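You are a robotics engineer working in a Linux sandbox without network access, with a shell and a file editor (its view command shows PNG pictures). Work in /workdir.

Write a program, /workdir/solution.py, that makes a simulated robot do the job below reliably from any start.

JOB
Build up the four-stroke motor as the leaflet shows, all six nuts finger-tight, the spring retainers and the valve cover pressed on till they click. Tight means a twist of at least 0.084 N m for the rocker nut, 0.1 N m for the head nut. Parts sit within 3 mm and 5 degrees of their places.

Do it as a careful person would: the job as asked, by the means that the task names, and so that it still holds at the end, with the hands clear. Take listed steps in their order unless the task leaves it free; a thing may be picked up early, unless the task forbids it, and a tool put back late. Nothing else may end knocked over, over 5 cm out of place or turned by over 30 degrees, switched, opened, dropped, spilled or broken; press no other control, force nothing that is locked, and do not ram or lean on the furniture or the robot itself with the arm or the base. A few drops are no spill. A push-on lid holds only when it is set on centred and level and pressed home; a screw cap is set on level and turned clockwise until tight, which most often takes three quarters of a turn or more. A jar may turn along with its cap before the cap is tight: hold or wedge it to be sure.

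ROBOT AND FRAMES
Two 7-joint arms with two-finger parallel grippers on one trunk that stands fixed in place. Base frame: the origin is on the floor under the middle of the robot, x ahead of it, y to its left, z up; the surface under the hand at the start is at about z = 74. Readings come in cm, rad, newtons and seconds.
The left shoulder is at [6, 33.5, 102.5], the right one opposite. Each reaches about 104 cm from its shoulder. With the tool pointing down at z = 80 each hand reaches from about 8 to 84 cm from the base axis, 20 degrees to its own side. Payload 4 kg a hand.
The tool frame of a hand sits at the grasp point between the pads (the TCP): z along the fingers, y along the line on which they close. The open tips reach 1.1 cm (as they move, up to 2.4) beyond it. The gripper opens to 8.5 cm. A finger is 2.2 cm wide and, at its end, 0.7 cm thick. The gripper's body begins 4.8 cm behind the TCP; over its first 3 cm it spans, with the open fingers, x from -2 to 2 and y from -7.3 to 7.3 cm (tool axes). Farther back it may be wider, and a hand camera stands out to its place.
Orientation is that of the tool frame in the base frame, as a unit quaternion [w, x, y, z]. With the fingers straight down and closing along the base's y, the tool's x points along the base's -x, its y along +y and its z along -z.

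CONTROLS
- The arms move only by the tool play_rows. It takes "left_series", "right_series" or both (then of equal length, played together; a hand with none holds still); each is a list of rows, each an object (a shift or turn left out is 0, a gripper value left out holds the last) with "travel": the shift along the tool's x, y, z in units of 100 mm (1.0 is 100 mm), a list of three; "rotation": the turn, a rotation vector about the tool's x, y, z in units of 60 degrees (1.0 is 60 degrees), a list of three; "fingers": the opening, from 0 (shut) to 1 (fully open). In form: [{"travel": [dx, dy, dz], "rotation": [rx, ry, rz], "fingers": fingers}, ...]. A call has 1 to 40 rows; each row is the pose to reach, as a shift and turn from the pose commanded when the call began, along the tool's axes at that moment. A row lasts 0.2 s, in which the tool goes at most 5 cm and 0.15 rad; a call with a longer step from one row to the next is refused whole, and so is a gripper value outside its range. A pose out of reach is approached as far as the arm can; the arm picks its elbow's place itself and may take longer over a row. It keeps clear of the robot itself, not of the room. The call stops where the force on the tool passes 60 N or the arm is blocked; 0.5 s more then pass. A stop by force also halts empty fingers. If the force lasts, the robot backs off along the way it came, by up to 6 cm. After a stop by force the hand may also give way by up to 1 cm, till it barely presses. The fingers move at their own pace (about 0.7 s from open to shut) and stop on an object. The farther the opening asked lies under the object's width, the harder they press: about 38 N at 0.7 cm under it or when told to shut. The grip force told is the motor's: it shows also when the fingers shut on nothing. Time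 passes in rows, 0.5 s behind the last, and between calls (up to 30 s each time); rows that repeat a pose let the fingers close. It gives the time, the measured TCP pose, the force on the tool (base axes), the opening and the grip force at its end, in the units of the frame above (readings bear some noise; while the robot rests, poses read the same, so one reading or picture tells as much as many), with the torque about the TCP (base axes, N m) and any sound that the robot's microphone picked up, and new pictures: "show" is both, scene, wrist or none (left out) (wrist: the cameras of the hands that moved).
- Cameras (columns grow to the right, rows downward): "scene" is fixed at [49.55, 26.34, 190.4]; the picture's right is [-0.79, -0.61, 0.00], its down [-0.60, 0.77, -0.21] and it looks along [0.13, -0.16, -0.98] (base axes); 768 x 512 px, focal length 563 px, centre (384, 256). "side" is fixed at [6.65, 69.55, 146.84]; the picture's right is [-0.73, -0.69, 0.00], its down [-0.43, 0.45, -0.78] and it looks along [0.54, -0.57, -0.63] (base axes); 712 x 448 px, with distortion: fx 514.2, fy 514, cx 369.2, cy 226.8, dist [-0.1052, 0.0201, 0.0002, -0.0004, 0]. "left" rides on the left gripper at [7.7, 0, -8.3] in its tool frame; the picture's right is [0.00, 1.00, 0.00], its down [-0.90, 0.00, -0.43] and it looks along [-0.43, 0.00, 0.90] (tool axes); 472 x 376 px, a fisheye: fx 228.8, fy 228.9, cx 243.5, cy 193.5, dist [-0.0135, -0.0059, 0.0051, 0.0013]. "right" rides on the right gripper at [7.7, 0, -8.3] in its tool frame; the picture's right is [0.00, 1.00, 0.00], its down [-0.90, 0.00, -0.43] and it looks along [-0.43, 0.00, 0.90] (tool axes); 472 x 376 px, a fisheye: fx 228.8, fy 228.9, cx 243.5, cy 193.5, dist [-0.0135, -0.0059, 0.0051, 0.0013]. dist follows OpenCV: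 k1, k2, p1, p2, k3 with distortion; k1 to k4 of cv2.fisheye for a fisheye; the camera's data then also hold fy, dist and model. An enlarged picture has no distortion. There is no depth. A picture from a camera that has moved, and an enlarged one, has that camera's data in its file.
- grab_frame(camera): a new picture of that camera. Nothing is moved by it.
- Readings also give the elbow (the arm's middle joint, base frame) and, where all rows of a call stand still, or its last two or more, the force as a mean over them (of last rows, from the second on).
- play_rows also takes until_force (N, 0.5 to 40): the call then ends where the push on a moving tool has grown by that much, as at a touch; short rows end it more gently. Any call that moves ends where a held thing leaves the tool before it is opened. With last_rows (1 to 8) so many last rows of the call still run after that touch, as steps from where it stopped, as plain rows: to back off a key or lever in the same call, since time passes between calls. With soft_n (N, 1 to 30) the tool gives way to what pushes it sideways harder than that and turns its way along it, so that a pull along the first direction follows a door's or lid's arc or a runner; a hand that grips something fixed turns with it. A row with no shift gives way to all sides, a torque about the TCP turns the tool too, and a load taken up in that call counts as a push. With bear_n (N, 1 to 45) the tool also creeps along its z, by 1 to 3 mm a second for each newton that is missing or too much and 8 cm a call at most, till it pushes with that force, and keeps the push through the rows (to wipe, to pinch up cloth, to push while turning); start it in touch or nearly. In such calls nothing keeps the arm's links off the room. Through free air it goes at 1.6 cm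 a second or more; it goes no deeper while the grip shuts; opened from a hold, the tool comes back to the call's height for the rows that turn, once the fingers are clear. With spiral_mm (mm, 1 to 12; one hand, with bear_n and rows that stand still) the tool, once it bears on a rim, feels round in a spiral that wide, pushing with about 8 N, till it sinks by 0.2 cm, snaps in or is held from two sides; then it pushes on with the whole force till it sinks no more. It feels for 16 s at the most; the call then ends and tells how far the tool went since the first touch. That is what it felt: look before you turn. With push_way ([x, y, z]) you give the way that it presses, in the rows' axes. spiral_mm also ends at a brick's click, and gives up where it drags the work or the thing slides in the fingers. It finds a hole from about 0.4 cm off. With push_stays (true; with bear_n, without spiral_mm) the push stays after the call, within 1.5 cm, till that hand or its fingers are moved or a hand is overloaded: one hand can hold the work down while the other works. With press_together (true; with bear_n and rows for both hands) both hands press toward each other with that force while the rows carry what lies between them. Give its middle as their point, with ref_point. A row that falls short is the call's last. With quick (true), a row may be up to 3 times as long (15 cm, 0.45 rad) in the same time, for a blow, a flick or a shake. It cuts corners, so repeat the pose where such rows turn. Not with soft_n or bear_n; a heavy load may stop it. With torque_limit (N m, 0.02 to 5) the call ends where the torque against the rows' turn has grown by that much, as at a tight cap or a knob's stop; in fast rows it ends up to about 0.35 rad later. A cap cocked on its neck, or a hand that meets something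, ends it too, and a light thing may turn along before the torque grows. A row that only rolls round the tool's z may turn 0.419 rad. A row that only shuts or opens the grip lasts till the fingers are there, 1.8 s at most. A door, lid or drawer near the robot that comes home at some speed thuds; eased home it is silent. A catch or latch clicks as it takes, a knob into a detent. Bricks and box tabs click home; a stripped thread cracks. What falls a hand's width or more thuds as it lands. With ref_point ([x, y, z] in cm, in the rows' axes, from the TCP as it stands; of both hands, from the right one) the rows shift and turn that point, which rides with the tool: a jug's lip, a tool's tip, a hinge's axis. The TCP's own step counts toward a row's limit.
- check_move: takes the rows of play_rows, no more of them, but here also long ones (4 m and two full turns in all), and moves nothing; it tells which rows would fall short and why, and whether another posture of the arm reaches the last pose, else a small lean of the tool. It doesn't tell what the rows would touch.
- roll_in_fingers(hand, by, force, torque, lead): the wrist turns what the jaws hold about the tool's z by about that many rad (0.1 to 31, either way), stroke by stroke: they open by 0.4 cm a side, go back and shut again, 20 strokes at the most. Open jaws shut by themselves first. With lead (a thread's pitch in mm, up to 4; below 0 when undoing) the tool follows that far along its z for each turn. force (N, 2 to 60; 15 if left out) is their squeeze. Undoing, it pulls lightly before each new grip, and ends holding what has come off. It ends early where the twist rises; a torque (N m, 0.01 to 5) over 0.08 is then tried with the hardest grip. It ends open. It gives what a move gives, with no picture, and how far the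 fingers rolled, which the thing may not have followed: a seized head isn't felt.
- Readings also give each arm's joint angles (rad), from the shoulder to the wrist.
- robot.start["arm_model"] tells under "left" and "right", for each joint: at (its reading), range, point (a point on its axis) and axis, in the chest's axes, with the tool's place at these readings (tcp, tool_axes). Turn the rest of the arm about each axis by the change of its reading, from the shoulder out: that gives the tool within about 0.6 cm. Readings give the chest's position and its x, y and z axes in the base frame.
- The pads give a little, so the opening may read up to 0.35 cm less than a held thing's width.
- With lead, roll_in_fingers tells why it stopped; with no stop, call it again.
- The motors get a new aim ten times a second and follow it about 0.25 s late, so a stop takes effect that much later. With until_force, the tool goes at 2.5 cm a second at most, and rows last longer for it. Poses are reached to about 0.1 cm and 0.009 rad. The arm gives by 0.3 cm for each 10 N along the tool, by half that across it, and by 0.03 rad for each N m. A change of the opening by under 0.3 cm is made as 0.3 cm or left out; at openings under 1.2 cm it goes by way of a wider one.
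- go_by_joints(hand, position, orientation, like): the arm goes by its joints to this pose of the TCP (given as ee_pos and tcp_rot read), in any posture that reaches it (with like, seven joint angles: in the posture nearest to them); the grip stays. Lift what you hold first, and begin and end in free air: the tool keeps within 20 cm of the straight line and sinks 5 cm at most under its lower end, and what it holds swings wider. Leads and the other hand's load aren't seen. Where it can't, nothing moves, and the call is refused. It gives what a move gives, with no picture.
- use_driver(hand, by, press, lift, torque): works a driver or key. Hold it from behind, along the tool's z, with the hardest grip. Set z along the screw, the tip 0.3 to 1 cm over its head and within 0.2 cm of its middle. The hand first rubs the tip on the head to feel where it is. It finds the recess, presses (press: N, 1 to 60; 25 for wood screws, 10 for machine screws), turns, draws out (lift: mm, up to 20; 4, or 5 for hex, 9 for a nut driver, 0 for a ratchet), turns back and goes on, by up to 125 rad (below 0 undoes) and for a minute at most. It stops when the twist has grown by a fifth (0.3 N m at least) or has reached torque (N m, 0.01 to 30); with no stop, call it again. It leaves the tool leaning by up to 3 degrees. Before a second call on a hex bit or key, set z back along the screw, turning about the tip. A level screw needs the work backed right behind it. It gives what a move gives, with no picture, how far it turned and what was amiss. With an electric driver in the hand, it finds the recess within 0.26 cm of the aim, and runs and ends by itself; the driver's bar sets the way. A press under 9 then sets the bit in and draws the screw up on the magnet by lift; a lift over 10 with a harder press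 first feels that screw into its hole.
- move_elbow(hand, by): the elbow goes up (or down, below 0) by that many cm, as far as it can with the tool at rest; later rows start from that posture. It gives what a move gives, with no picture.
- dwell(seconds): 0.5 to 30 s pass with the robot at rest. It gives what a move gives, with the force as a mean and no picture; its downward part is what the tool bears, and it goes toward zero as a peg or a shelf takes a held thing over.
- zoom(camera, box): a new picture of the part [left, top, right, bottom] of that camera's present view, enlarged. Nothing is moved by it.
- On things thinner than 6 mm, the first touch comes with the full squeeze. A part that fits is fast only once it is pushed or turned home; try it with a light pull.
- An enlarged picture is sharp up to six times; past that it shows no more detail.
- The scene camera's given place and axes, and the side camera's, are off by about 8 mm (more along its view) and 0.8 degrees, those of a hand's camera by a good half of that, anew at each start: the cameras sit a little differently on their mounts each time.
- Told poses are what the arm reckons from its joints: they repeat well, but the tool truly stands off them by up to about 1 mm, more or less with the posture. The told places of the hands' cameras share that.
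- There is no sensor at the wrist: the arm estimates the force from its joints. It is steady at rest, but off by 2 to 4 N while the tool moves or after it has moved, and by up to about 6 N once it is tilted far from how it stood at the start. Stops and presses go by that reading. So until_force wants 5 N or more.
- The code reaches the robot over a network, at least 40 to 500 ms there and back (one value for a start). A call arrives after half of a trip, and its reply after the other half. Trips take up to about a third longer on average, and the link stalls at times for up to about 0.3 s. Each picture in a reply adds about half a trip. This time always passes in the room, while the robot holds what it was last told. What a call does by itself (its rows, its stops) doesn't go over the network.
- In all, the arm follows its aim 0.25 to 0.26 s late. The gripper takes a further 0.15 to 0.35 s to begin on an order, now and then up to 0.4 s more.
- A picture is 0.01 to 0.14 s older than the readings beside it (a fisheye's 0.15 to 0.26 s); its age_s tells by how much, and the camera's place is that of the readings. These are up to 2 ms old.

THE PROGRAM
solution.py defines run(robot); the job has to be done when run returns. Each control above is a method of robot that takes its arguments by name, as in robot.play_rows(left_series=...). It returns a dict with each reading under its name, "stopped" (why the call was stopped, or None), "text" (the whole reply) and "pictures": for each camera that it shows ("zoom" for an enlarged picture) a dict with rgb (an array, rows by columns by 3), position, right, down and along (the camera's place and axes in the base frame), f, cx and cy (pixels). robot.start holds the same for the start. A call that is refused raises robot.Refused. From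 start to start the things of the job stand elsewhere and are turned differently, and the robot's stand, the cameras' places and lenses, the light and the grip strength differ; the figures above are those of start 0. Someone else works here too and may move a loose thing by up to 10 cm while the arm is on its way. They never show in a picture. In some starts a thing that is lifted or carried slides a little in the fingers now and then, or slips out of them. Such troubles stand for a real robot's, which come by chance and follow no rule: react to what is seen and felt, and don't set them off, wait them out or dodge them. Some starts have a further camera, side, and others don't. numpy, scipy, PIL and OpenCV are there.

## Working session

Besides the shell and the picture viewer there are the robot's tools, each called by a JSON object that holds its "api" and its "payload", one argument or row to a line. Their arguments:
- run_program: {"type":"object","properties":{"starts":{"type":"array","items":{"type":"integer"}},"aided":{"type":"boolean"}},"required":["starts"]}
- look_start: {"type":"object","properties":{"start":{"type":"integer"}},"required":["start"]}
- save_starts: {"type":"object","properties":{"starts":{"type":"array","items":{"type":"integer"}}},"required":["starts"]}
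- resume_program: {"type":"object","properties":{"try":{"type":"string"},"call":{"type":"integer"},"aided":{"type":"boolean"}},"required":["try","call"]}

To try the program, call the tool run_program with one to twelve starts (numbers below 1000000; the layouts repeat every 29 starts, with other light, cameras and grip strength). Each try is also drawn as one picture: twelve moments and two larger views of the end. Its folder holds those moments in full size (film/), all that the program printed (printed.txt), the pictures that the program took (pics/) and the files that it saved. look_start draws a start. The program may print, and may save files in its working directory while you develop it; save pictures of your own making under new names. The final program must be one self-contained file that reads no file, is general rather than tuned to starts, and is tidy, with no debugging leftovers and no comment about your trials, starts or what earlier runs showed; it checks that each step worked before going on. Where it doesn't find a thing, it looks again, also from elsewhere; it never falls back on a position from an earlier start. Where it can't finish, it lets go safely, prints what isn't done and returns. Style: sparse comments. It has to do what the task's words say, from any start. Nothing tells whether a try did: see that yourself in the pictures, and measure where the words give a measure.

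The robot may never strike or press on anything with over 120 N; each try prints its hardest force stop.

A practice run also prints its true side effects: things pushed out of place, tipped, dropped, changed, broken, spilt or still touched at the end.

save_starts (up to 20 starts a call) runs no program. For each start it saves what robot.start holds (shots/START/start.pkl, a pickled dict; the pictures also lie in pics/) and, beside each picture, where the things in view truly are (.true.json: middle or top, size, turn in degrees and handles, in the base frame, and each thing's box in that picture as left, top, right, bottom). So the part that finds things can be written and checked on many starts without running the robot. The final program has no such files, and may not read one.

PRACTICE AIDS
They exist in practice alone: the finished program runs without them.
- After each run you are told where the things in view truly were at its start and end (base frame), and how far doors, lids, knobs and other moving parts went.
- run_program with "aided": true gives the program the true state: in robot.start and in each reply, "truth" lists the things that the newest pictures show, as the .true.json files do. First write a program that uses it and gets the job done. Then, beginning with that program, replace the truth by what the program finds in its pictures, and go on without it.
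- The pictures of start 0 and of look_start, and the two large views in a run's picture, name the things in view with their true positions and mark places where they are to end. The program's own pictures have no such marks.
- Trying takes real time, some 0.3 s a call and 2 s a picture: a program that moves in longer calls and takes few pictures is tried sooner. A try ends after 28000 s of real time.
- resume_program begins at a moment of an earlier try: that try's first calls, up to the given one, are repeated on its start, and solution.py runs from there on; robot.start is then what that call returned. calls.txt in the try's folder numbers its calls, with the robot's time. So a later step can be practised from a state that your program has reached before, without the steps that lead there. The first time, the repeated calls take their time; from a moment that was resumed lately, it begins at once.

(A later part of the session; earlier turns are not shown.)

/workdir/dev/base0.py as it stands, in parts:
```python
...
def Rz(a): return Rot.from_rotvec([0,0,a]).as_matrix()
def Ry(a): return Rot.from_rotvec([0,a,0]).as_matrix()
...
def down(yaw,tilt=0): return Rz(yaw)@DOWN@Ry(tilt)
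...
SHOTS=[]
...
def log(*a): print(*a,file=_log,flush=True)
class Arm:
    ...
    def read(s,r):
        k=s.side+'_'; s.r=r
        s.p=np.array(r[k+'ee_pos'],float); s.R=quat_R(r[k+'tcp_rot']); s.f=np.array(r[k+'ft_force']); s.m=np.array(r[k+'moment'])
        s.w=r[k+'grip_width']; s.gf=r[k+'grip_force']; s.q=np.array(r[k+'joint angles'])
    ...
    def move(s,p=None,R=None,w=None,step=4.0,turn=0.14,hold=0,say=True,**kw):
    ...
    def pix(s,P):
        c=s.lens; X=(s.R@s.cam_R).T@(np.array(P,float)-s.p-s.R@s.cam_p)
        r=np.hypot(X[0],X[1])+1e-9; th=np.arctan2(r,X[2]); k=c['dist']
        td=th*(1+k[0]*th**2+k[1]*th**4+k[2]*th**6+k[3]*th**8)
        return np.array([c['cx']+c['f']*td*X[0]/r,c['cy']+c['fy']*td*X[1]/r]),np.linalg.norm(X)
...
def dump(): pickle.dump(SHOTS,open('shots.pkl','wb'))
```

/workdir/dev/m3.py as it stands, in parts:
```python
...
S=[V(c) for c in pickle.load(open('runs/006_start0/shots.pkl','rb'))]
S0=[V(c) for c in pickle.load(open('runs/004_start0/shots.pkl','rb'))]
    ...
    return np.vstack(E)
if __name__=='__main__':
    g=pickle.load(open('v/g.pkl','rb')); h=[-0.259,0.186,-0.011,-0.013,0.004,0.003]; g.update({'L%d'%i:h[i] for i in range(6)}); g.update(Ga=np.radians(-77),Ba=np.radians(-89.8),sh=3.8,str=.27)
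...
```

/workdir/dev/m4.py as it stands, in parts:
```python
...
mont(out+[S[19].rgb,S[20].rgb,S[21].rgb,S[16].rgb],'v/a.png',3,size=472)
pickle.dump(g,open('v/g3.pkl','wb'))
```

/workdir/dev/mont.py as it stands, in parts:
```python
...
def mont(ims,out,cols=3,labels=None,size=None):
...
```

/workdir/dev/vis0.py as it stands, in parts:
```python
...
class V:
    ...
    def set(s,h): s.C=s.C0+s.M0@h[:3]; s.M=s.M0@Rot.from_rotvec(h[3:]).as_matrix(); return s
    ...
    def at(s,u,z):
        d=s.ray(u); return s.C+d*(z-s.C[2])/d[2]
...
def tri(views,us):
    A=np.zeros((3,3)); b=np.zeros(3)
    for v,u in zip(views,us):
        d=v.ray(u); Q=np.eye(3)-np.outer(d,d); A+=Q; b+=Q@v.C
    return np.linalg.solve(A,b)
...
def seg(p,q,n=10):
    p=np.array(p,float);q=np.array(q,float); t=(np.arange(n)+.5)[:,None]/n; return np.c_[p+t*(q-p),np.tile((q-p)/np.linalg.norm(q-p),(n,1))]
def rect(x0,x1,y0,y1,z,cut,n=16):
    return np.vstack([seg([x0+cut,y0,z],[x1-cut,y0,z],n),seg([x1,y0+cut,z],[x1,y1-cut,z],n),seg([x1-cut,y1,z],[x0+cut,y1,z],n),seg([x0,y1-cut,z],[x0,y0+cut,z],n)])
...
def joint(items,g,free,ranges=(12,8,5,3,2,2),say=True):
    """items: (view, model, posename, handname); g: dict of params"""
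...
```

View /workdir/v/a.png

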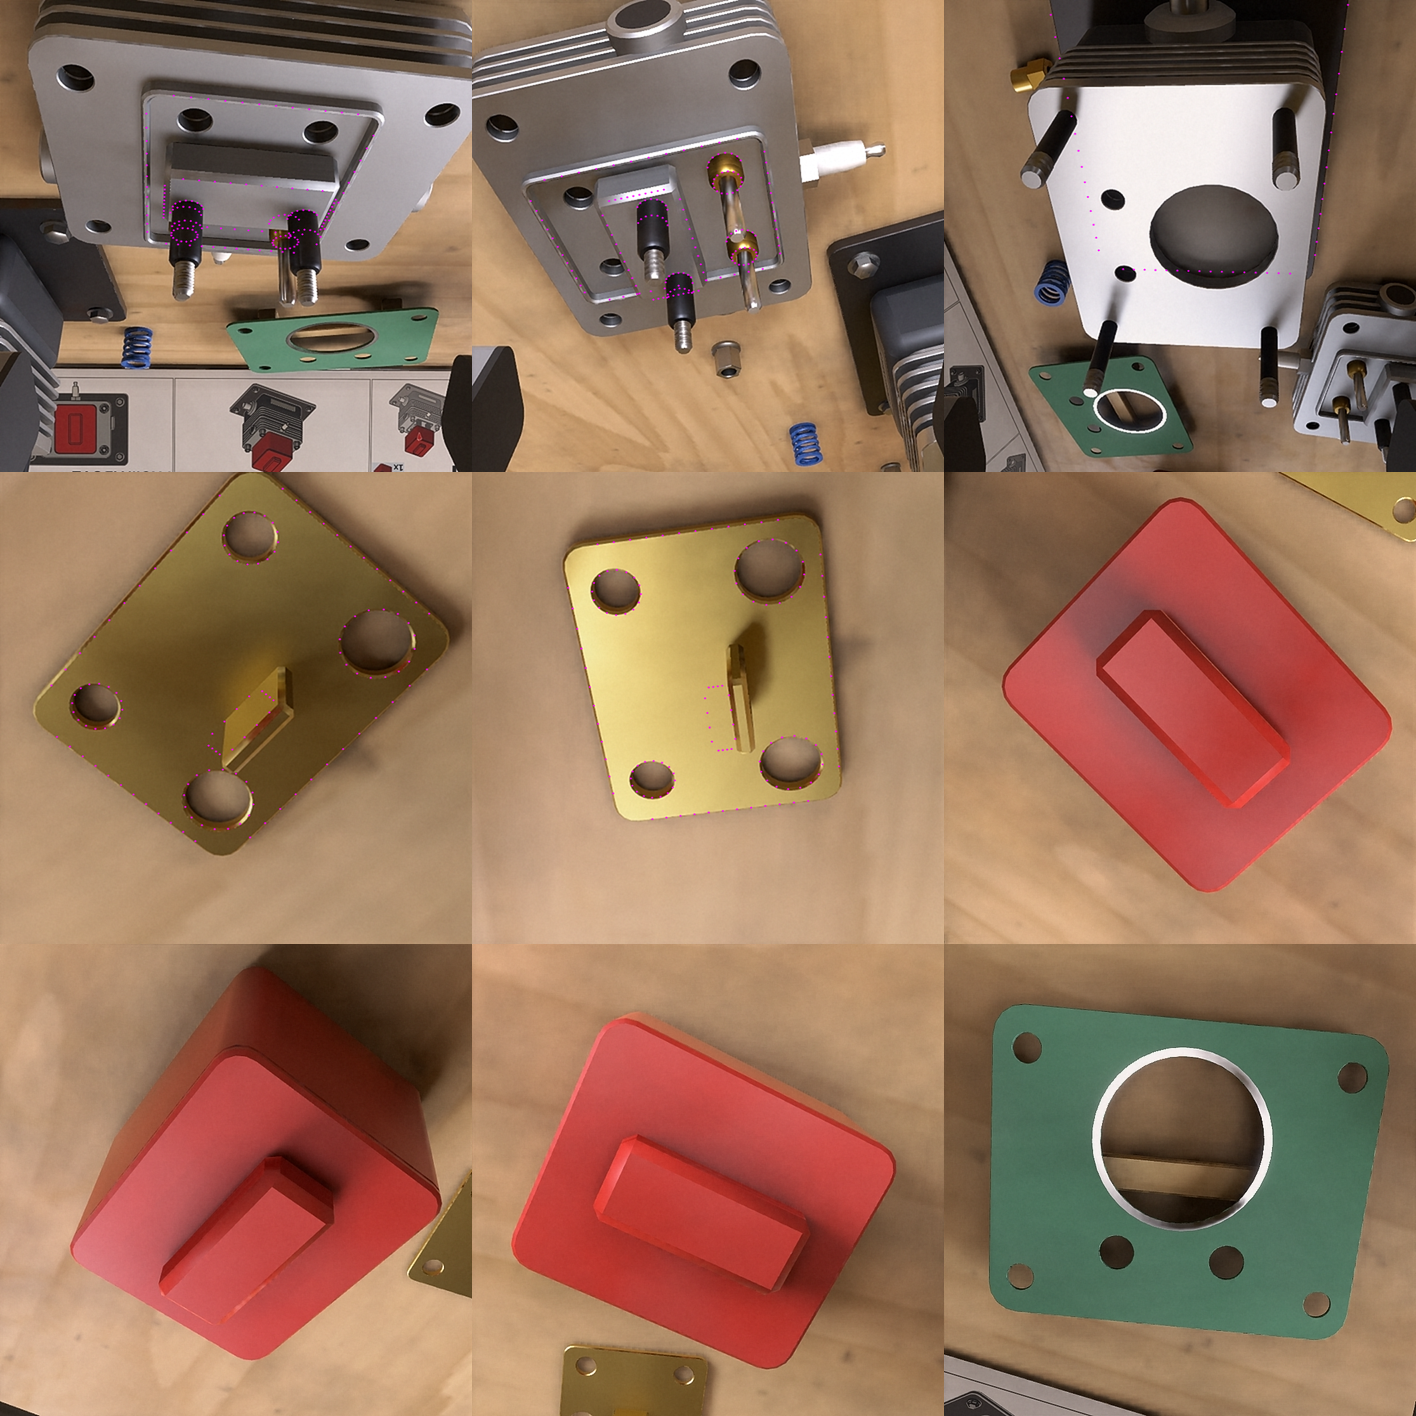

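```bash
cd /workdir; cat > dev/m5.py <<'E'
import sys; sys.path.insert(0,'dev')
from m3 import *
g=pickle.load(open('v/g3.pkl','rb')); hL=np.array([g['L%d'%i] for i in range(6)])
for i,v in enumerate(S):
    if v.c['side']=='left': v.set(hL)
def plane(v,pn,o,ex,ey,xr,yr,res=0.02):
    R=Rz(g[pn+'a']); t=np.array([g[pn+k] for k in 'xyz'])
    a=np.arange(xr[0],xr[1],res); b=np.arange(yr[1],yr[0],-res); A,B=np.meshgrid(a,b)
    P=(np.array(o)+A[...,None]*np.array(ex)+B[...,None]*np.array(ey))@R.T+t
    u=v.pix(P).astype(np.float32); im=cv2.remap(v.rgb,u[...,0],u[...,1],cv2.INTER_CUBIC)
    ov=im.copy()
    for x in np.arange(np.ceil(xr[0]),xr[1]): cv2.line(ov,(int(round((x-xr[0])/res)),0),(int(round((x-xr[0])/res)),999),(0,255,255),1); cv2.putText(im,'%d'%x,(int((x-xr[0])/res)+2,im.shape[0]-4),0,.4,(255,255,0))
    for y in np.arange(np.ceil(yr[0]),yr[1]): cv2.line(ov,(0,int(round((yr[1]-y)/res))),(999,int(round((yr[1]-y)/res))),(0,255,255),1); cv2.putText(im,'%d'%y,(2,int((yr[1]-y)/res)-2),0,.4,(255,255,0))
    return cv2.addWeighted(im,.65,ov,.35,0)
def cover(g,eye):
    return np.vstack([rect(-g['cx'],g['cx'],-g['cy'],g['cy'],0,.9,14),rect(-g['dx'],g['dx'],-g['dy'],g['dy'],g['dz'],.3,8)])
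if __name__=='__main__':
    c=tri([S[19],S[20],S[21]],[(1193-944,708-472),(247,1240-944),(700-472,1213-944)]); print('handle top',c)
    k=tri([S[19],S[20],S[21]],[(1197-944,695-472),(256,1203-944),(704-472,1190-944)]); print(k)
    a=S[21].at((610-472,1168-944),c[2]); b=S[21].at((790-472,1250-944),c[2]); yaw=np.arctan2(*(a-b)[1::-1])-np.pi/2
    g.update(Cx=c[0],Cy=c[1],Cz=c[2]-1.3,Ca=yaw,cx=3.7,cy=4.4,dx=.9,dy=2.5,dz=1.3)
    it=[(S[i],cover,'C','L') for i in range(18,22)]+[(S0[12],cover,'C','L')]
    ims=joint(it,g,'Cx Cy Cz Ca cx cy dx dy dz'.split(),ranges=(20,14,10,7,5,3))
    out=[plane(S[12],'H12',[-1.9,0,0],[0,1,0],[0,0,1],(-4.7,4.7),(-1,5)),plane(S[10],'H10',[1.9,0,0],[0,1,0],[0,0,1],(-4.7,4.7),(-1,5)),plane(S[9],'H9',[0,1.6,0],[1,0,0],[0,0,1],(-4.7,4.7),(-1,5)),
      plane(S[9],'H9',[0,0,0],[1,0,0],[0,0,1],(-4.7,4.7),(-1,5)),plane(S[10],'H10',[0,0,0],[0,1,0],[0,0,1],(-9.4,0),(-4,2)),plane(S[22],'P',[.6,0,0],[0,1,0],[0,0,1],(-2,2.7),(-.7,2.3),.01),
      plane(S[13],'H13',[0,0,.48],[1,0,0],[0,1,0],(-4.7,4.7),(-4.7,4.7)),plane(S[13],'H13',[0,0,1.4],[1,0,0],[0,1,0],(-4.7,4.7),(-4.7,4.7)),cv2.resize(ims[0],(470,470))]
    mont(out,'v/a.png',3)
    pickle.dump(g,open('v/g4.pkl','wb'))
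E
python3 dev/m5.py
```

```text
handle top [64.955 46.183 80.491]
[64.897 46.123 78.494]
median res 0.5544637693159313 431
{'Cx': 65.015, 'Cy': 46.214, 'Cz': 80.053, 'Ca': -0.185, 'cx': 3.821, 'cy': 4.428, 'dx': 0.909, 'dy': 2.522, 'dz': 1.417}
```

View /workdir/v/a.png

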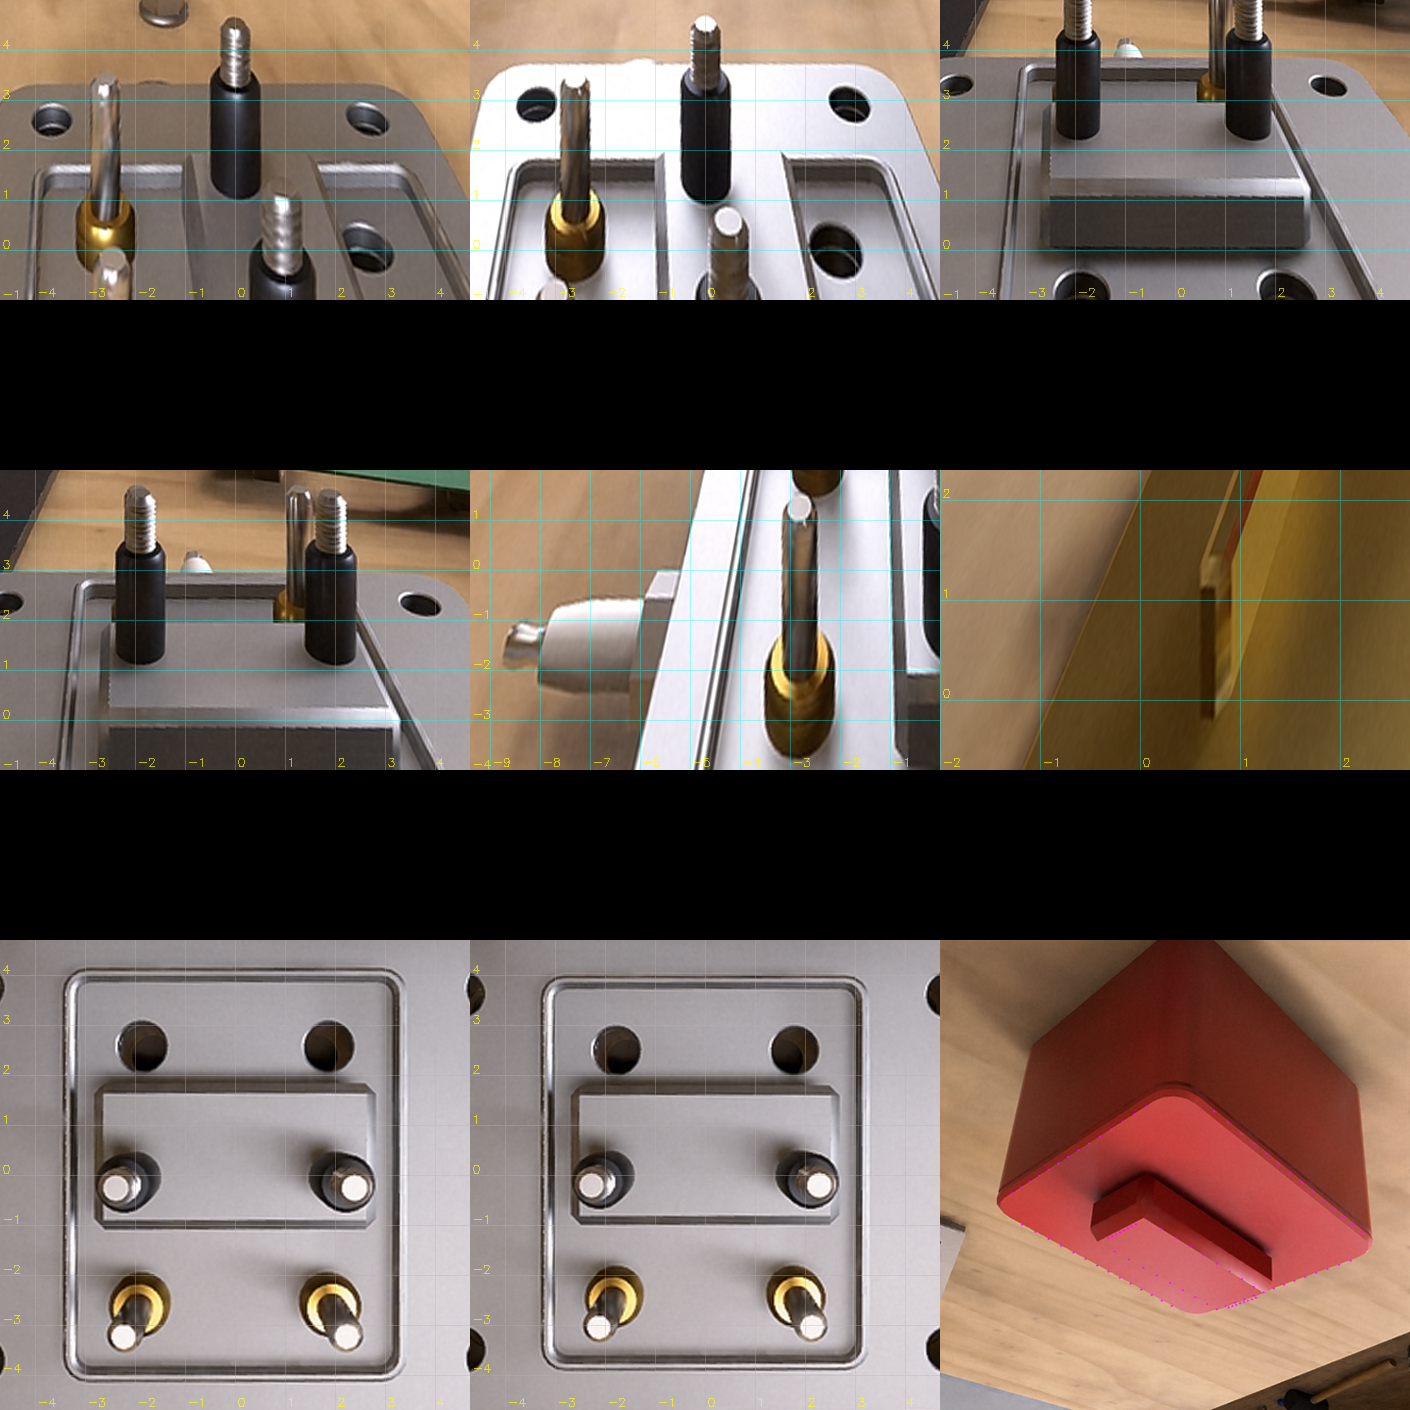

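```bash
cd /workdir
cat > dev/m6.py <<'E'
import sys; sys.path.insert(0,'dev')
from m3 import *
g=pickle.load(open('v/g4.pkl','rb')); hL=np.array([g['L%d'%i] for i in range(6)])
mount={}
for sd in ('left','right'):
    vs=[v for v in S if v.c['side']==sd]
    t=np.array([v.c['R'].T@(v.C0-v.c['p']) for v in vs]); R=Rot.from_matrix([v.c['R'].T@v.M0 for v in vs]); mount[sd]=(t.mean(0),R.mean().as_matrix()); print(sd,t.mean(0),t.std(0),R.mean().as_matrix().ravel())
def tooled(v):
    c=dict(v.c); t,R=mount[c['side']]; c.update(position=t,right=R[:,0],down=R[:,1],along=R[:,2]); return V(c)
def tip(w): return np.sqrt(5.75**2-(w/2-.57)**2)-3.3
def pads(w):
    def m(g,eye):
        E=[]
        for s in (1,-1):
            y0=s*(w/2+g['gap']); y1=s*(w/2+g['th']); ym=s*(w/2+g['mid']); z=tip(w)+g['dz']; z0=z-g['len']; x=g['wx']
            E+=[seg([x,y0,z],[x,y1,z],6),seg([x,y1,z-.1],[x,y1,z0+.1],14),seg([x,ym,z-.1],[x,ym,z0+.1],14),seg([x,ym,z0],[x,y1,z0],6)]
            if w>1: E+=[seg([-x,y0,z-.2],[-x,y0,z0+.2],10),seg([x-.1,y0,z],[-x+.1,y0,z],8)]
        return np.vstack(E)
    return m
if __name__=='__main__':
    g.update(gap=0,th=.75,mid=.15,dz=0,len=3.75,wx=1.1,Tx=0,Ty=0,Tz=0,Ta=0)
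    it=[(tooled(S[i]),pads(S[i].c['w']),'T','L') for i in (29,30,31,32)]
    joint(it,g,'Tx Ty Tz Ta th mid'.split(),ranges=(12,8,5,3))
    ims=joint(it,g,'Tx Ty Tz Ta gap th mid len'.split(),ranges=(5,3,2,2))
    g2=dict(g); g2.update(Tx=0,Ty=0,Tz=0,Ta=0)
    joint(it,g2,['L%d'%i for i in range(6)],ranges=(8,5,3,2))
    it=[(tooled(S[i]),pads(S[i].c['w']),'T','R') for i in (54,55,56,57)]
    im2=joint(it,g2,['R0','R1','R2'],ranges=(30,20,12,8,5,3,2))
    im2=joint(it,g2,['R%d'%i for i in range(6)],ranges=(8,5,3,2))
    mont([ims[1],ims[2],ims[3],im2[2],S[58].rgb,S[59].rgb],'v/a.png',3,size=500)
    pickle.dump(g2,open('v/g5.pkl','wb'))
E
python3 dev/m6.py
```

```text
left [ 7.693 -0.014 -8.29 ] [0.023 0.026 0.021] [ 0.001 -0.903 -0.43   1.     0.001  0.001 -0.    -0.43   0.903]
right [ 7.712 -0.002 -8.276] [0.025 0.028 0.02 ] [ 0.001 -0.903 -0.43   1.     0.001 -0.     0.001 -0.43   0.903]
median res 0.1656961958812212 308
{'Tx': 0.098, 'Ty': -0.0248, 'Tz': -0.071, 'Ta': -0.0044, 'th': 0.654, 'mid': 0.154}
median res 0.14574292039120457 312
{'Tx': 0.1, 'Ty': -0.0249, 'Tz': -0.1, 'Ta': -0.0041, 'gap': -0.0037, 'th': 0.653, 'mid': 0.153, 'len': 3.721}
median res 0.1275999709009398 307
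{'L0': -0.209, 'L1': 0.159, 'L2': 0.298, 'L3': -0.0089, 'L4': 0.0034, 'L5': -0.007}
median res 0.4103440399106192 281
{'R0': 0.25, 'R1': -0.479, 'R2': 0.053}
median res 0.35874842317644723 281
{'R0': 0.251, 'R1': -0.474, 'R2': 0.056, 'R3': -0.0, 'R4': 0.0017, 'R5': 0.0044}
```

View /workdir/v/a.png

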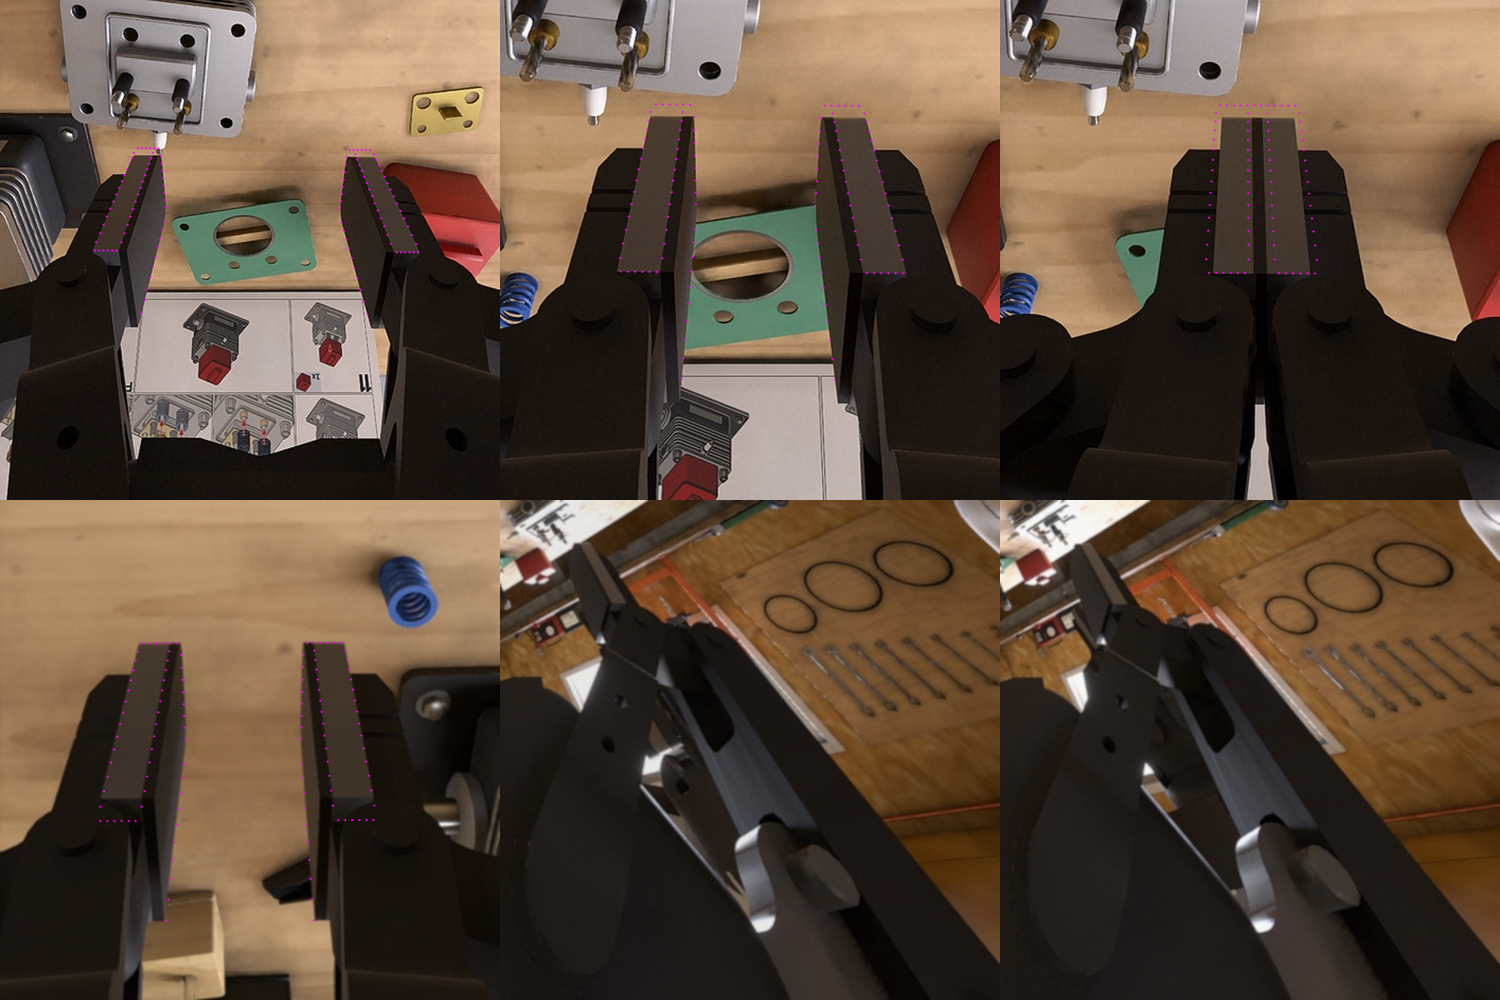

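```bash
cd /workdir; cat > dev/m7.py <<'E'
import sys; sys.path.insert(0,'dev')
from m6 import *
g.update(gap=0,th=.65,mid=.15,dz=-.35,len=3.4,wx=1.1,Tx=0,Ty=0,Tz=0,Ta=0)
it=[(tooled(S[i]),pads(S[i].c['w']),'T','L') for i in (29,30,31)]
joint(it,g,'dz len Ty Ta'.split(),ranges=(8,5,3))
ims=joint(it,g,'Tx Ty dz Ta gap th mid len'.split(),ranges=(5,3,2,2))
g.update(Tx=0,Ty=0,Ta=0)
g2=dict(g); joint(it,g2,['L%d'%i for i in range(6)],ranges=(8,5,3,2))
ir=[(tooled(S[i]),pads(S[i].c['w']),'T','R') for i in (54,55,56)]
g2.update(R1=-.3,R0=.25)
joint(ir,g2,['R0','R1','R2'],ranges=(20,12,8,5,3,2))
im2=joint(ir,g2,['R%d'%i for i in range(6)],ranges=(8,5,3,2))
v=tooled(S[31]).set(hL)
def plane(v,x):
    a=np.arange(-5,5,.02); b=np.arange(3,-6,-.02); A,B=np.meshgrid(a,b); u=v.pix(np.stack([A*0+x,A,B],-1)).astype(np.float32); im=cv2.remap(v.rgb,u[...,0],u[...,1],cv2.INTER_CUBIC)
    im=(255*(im/255.)**.5).astype(np.uint8); im[::50]=(0,200,200); im[:,::50]=(0,200,200); return im
mont([ims[2],im2[2],plane(v,.7)],'v/a.png',3,size=500)
pickle.dump(g2,open('v/g5.pkl','wb'))
E
python3 dev/m7.py
```

```text
left [ 7.693 -0.014 -8.29 ] [0.023 0.026 0.021] [ 0.001 -0.903 -0.43   1.     0.001  0.001 -0.    -0.43   0.903]
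right [ 7.712 -0.002 -8.276] [0.025 0.028 0.02 ] [ 0.001 -0.903 -0.43   1.     0.001 -0.     0.001 -0.43   0.903]
median res 1.037462563023617 305
{'dz': -0.289, 'len': 3.423, 'Ty': 0.0015, 'Ta': -0.0037}
median res 0.10842292438333598 294
{'Tx': 0.102, 'Ty': -0.0254, 'dz': -0.454, 'Ta': -0.0038, 'gap': -0.0038, 'th': 0.653, 'mid': 0.153, 'len': 3.366}
median res 0.10346942827064717 291
{'L0': -0.208, 'L1': 0.173, 'L2': 0.213, 'L3': -0.0123, 'L4': 0.0033, 'L5': -0.0073}
median res 0.3795031216553696 288
{'R0': 0.248, 'R1': -0.285, 'R2': -0.357}
median res 0.3025918717510504 300
{'R0': 0.232, 'R1': -0.28, 'R2': -0.356, 'R3': -0.0001, 'R4': 0.0031, 'R5': 0.0041}
```

View /workdir/v/a.png

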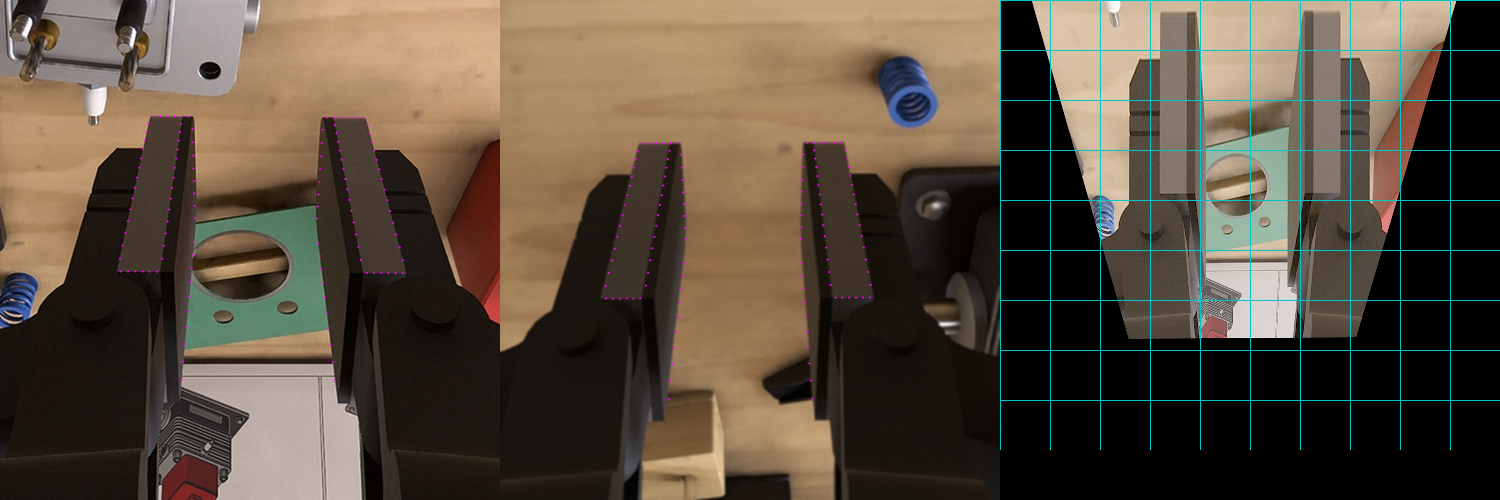

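```bash
cd /workdir
mkdir -p src; cat > src/10_geom.py <<'E'
"""Builds up the four-stroke motor with both arms, guided by the hand cameras. Lengths in cm."""
import itertools
from dataclasses import dataclass, field

import cv2
import numpy as np
from scipy import ndimage
from scipy.spatial.transform import Rotation

TABLE = 74.0
EX, EY, UP = np.eye(3)


class Trouble(Exception):
    """A step did not work out."""


class Lost(Trouble):
    """The held part has left the fingers."""


# ---------------------------------------------------------------- geometry

def vec(*values):
    return np.array(values, float)


def norm(v):
    return float(np.linalg.norm(v))


def unit(v):
    return v / (np.linalg.norm(v, axis=-1, keepdims=True) + 1e-12)


def turn(rotvec):
    return Rotation.from_rotvec(rotvec).as_matrix()


def rotvec(R):
    return Rotation.from_matrix(R).as_rotvec()


def about_z(angle):
    c, s = np.cos(angle), np.sin(angle)
    return np.array([[c, -s, 0], [s, c, 0], [0, 0, 1]])


def wrap(angle, period=2 * np.pi):
    return (angle + period / 2) % period - period / 2


def heading(v):
    return float(np.arctan2(v[1], v[0]))


class Pose:
    def __init__(self, p=(0, 0, 0), R=None):
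        self.p = np.array(p, float)
        self.R = np.eye(3) if R is None else R

    def __matmul__(self, other):
        return Pose(self(other.p), self.R @ other.R)

    def __call__(self, points):
        return np.asarray(points, float) @ self.R.T + self.p

    def inv(self):
        return Pose(-self.R.T @ self.p, self.R.T)

    def moved(self, shift):
        return Pose(self.p + shift, self.R)

    def raised(self, height):
        return self.moved(height * UP)

    def turned(self, R, centre=None):
        centre = self.p if centre is None else centre
        return Pose(centre + R @ (self.p - centre), R @ self.R)

    @property
    def yaw(self):
        return heading(self.R[:, 0])


def flat(x, y, z, yaw=0.0):
    return Pose((x, y, z), about_z(yaw))


def downward(yaw, tilt=0.0):
    """Tool axes with the fingers down. At yaw 0 the camera is on the robot's side; tilt raises it."""
    return about_z(yaw) @ np.diag([-1.0, 1.0, -1.0]) @ turn(tilt * EY)


def tip_depth(width):
    return np.sqrt(5.75 ** 2 - (width / 2 - 0.57) ** 2) - 3.3


# An outline is an array of rows (point, tangent) along edges that show in a picture.

def line(a, b, n=8):
    a, b = np.array(a, float), np.array(b, float)
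    t = (np.arange(n)[:, None] + 0.5) / n
    return np.hstack([a + t * (b - a), np.tile(unit(b - a), (n, 1))])


def circle(x, y, z, r, n=16):
    a = (np.arange(n) + 0.5) * 2 * np.pi / n
    return np.column_stack([x + r * np.cos(a), y + r * np.sin(a), np.full(n, z), -np.sin(a), np.cos(a), 0 * a])


def frame(x, y0, y1, z, cut, n=12):
    return np.vstack([line((cut - x, y, z), (x - cut, y, z), n) for y in (y0, y1)]
                     + [line((s, y0 + cut, z), (s, y1 - cut, z), n) for s in (-x, x)])


def flanks(x, y, z0, z1, r, eye, n=6):
    """The two sides of an upright cylinder as seen from eye."""
    to_eye = eye[:2] - (x, y)
    c = min(r / max(norm(to_eye), 1e-6), 1.0)
    a = heading(to_eye) + np.arccos(c) * vec(1, -1)
    return np.vstack([line((u, v, z0), (u, v, z1), n) for u, v in zip(x + r * np.cos(a), y + r * np.sin(a))])


def facing(outline, eye, x=0.0, y=0.0):
    """The part of a ring round (x, y) that lies toward the eye."""
    out = outline[:, :2] - (x, y)
    return outline[np.sum(out * (eye[:2] - outline[:, :2]), axis=1) > 0]


E
cat > src/20_view.py <<'E'
# ---------------------------------------------------------------- pictures

class View:
    """A pinhole picture with its camera's pose."""

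    def __init__(self, rgb, pose, f, centre, tool=None, width=8.5):
        self.rgb, self.pose, self.f, self.centre = rgb, pose, f, np.array(centre, float)
        self.tool, self.width = tool, width
        self.smooth = cv2.GaussianBlur(np.sqrt(rgb.astype(np.float32) * 255), (0, 0), 0.9)

    def pixel(self, points):
        local = (np.asarray(points, float) - self.pose.p) @ self.pose.R
        return self.f * local[..., :2] / np.maximum(local[..., 2:], 0.1) + self.centre

    def on_level(self, pixels, z):
        flat_ray = (np.asarray(pixels, float) - self.centre) / self.f
        ray = np.concatenate([flat_ray, np.ones_like(flat_ray[..., :1])], axis=-1) @ self.pose.R.T
        return self.pose.p + ray * (z - self.pose.p[2]) / np.minimum(ray[..., 2:], -1e-3)

    def shows(self, pixels, border=3):
        size = vec(*self.rgb.shape[1::-1])
        return np.all((pixels >= border) & (pixels <= size - 1 - border), axis=-1)

    def scale(self, point):
        """Pixels to a cm at this point."""
        return self.f / max((point - self.pose.p) @ self.pose.R[:, 2], 0.1)

    @staticmethod
    def sample(image, pixels):
        shape = pixels.shape[:-1]
        u = pixels.reshape(-1, 2).astype(np.float32)
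        count = len(u)
        u = np.pad(u, ((0, -count % 1024 if count else 1024), (0, 0))).reshape(-1, 1024, 2)
        out = cv2.remap(image, u[..., 0], u[..., 1], cv2.INTER_LINEAR, borderMode=cv2.BORDER_REPLICATE)
        return out.reshape((-1,) + image.shape[2:])[:count].reshape(shape + image.shape[2:])

    def project(self, points, tangents):
        pixels = self.pixel(points)
        along = unit(self.pixel(points + 0.01 * tangents) - pixels)
        return pixels, np.stack([-along[..., 1], along[..., 0]], axis=-1)

    def edge_offsets(self, pixels, normals, reach):
        """How far along each normal the best edge lies, and how strong it is."""
        steps = np.arange(-reach - 1.5, reach + 1.51, 0.5)
        profile = self.sample(self.smooth, pixels[:, None] + steps[:, None] * normals[:, None])
        slope = np.linalg.norm(profile[:, 3:] - profile[:, :-3], axis=2) / 1.5
        steps = steps[:-3] + 0.75
        inner = slope[:, 1:-1]
        peak = (inner >= slope[:, 2:]) & (inner > slope[:, :-2])
        merit = peak * np.sqrt(inner) * np.exp(-0.5 * (steps[1:-1] / reach) ** 2)
        k, i = merit.argmax(axis=1) + 1, np.arange(len(pixels))
        a, b, c = slope[i, k - 1], slope[i, k], slope[i, k + 1]
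        return steps[k] + 0.25 * (a - c) / np.minimum(a - 2 * b + c, -1e-6), b * (merit.max(axis=1) > 0)


def merge(tiles, centre, half):
    """One picture, looking straight down, from tiles that were taken at the same pose."""
    eye = tiles[0].pose.p
    f = float(np.mean([t.f for t in tiles]))
    per_cm = f / (eye[2] - TABLE)
    size = int(2 * half * per_cm)
    axes = np.column_stack([-EY, -EX, -UP])
    middle = size / 2 - per_cm * ((centre - eye) @ axes)[:2]
    whole = View(np.zeros((1, 1, 3)), Pose(eye, axes), f, middle)
    ground = whole.on_level(np.stack(np.meshgrid(np.arange(size), np.arange(size)), axis=-1), TABLE)
    total, weight = np.zeros((size, size, 3), np.float32), np.zeros((size, size), np.float32)
    for tile in tiles:
        pixels = tile.pixel(ground)
        colour = tile.sample(tile.rgb.astype(np.float32), pixels)
        inside = np.minimum(pixels, vec(*tile.rgb.shape[1::-1]) - 1 - pixels).min(axis=-1)
        share = np.clip(inside / 30, 0, 1).astype(np.float32) ** 2
        both = (share > 0.05) & (weight > 0.05)
        if both.sum() > 200:
            colour *= np.median((total[both] / weight[both, None] + 1) / (colour[both] + 1), axis=0)
        total += colour * share[..., None]
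        weight += share
    rgb = np.clip(total / np.maximum(weight, 1e-6)[..., None], 0, 255).astype(np.uint8)
    return View(rgb, whole.pose, f, middle, tiles[0].tool, tiles[0].width)


E
cat > dev/e4.py <<'E'
def run(robot):
    L=Arm(robot,'left'); Rr=Arm(robot,'right'); A=np.array
    def quat(R): q=Rot.from_matrix(R).as_quat(); return [q[3],q[0],q[1],q[2]]
    def shot(a,pts,tag):
        u=A([a.pix(P)[0] for P in pts]); box=[int(max(0,u[:,0].min())),int(max(0,u[:,1].min())),int(min(472,u[:,0].max()+1)),int(min(376,u[:,1].max()+1))]
        r=robot.zoom(camera=a.side,box=box); c=dict(r['pictures']['zoom']); c.update(tag=tag,p=a.p.copy(),R=a.R.copy(),q=a.q.copy(),side=a.side,w=a.w,box=box); SHOTS.append(c)
    def tiles(a,c):
        for dx,dy in ((-1,-1),(-1,1),(1,1),(1,-1)):
            shot(a,[[c[0]+dx*11+i*12,c[1]+dy*11+j*12,74] for i,j in ((1,0),(-1,0),(0,1),(0,-1))],'sv %g %g'%tuple(c))
    try:
        for a,s in ((L,1),(Rr,-1)):
            R=down(s*1.57)
            try:
                r=robot.go_by_joints(hand=a.side,position=[44,s*42,106],orientation=quat(R),like=[-0.55,0.35,-0.5,1.6,0.15,1.3,1.5]); a.read(r); a.cp=A([44,s*42,106.]); a.cR=R; log(r['stopped'],a.p,a.q,r['time_s'])
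            except robot.Refused as e: print('refused',e); return
        for a,s in ((L,1),(Rr,-1)):
            a.move(R=down(s*3.14),hold=1); tiles(a,(46,s*40+2))
            a.move([44,s*14,106],hold=1); tiles(a,(46,s*14))
            for w in (8.5,5,2):
                a.move(w=w,hold=1); h=w/2+1.2
                shot(a,[a.p+a.R@A(P) for P in ((1.1,h,-2.8),(1.1,-h,-2.8),(-1.1,0,-2.6),(1.1,0,3.2))],'fingers')
            a.move([71,s*14,104],Ry(-0.44)@down(s*3.14),w=8.5,hold=1); tiles(a,(76,s*14))
            a.move([71,s*40+2,104],hold=1); tiles(a,(76,s*40+2))
            a.move([44,s*42,106],down(s*3.14))
    finally: dump()
E
cat dev/base0.py dev/e4.py > solution.py
```

```text
(no output)
```

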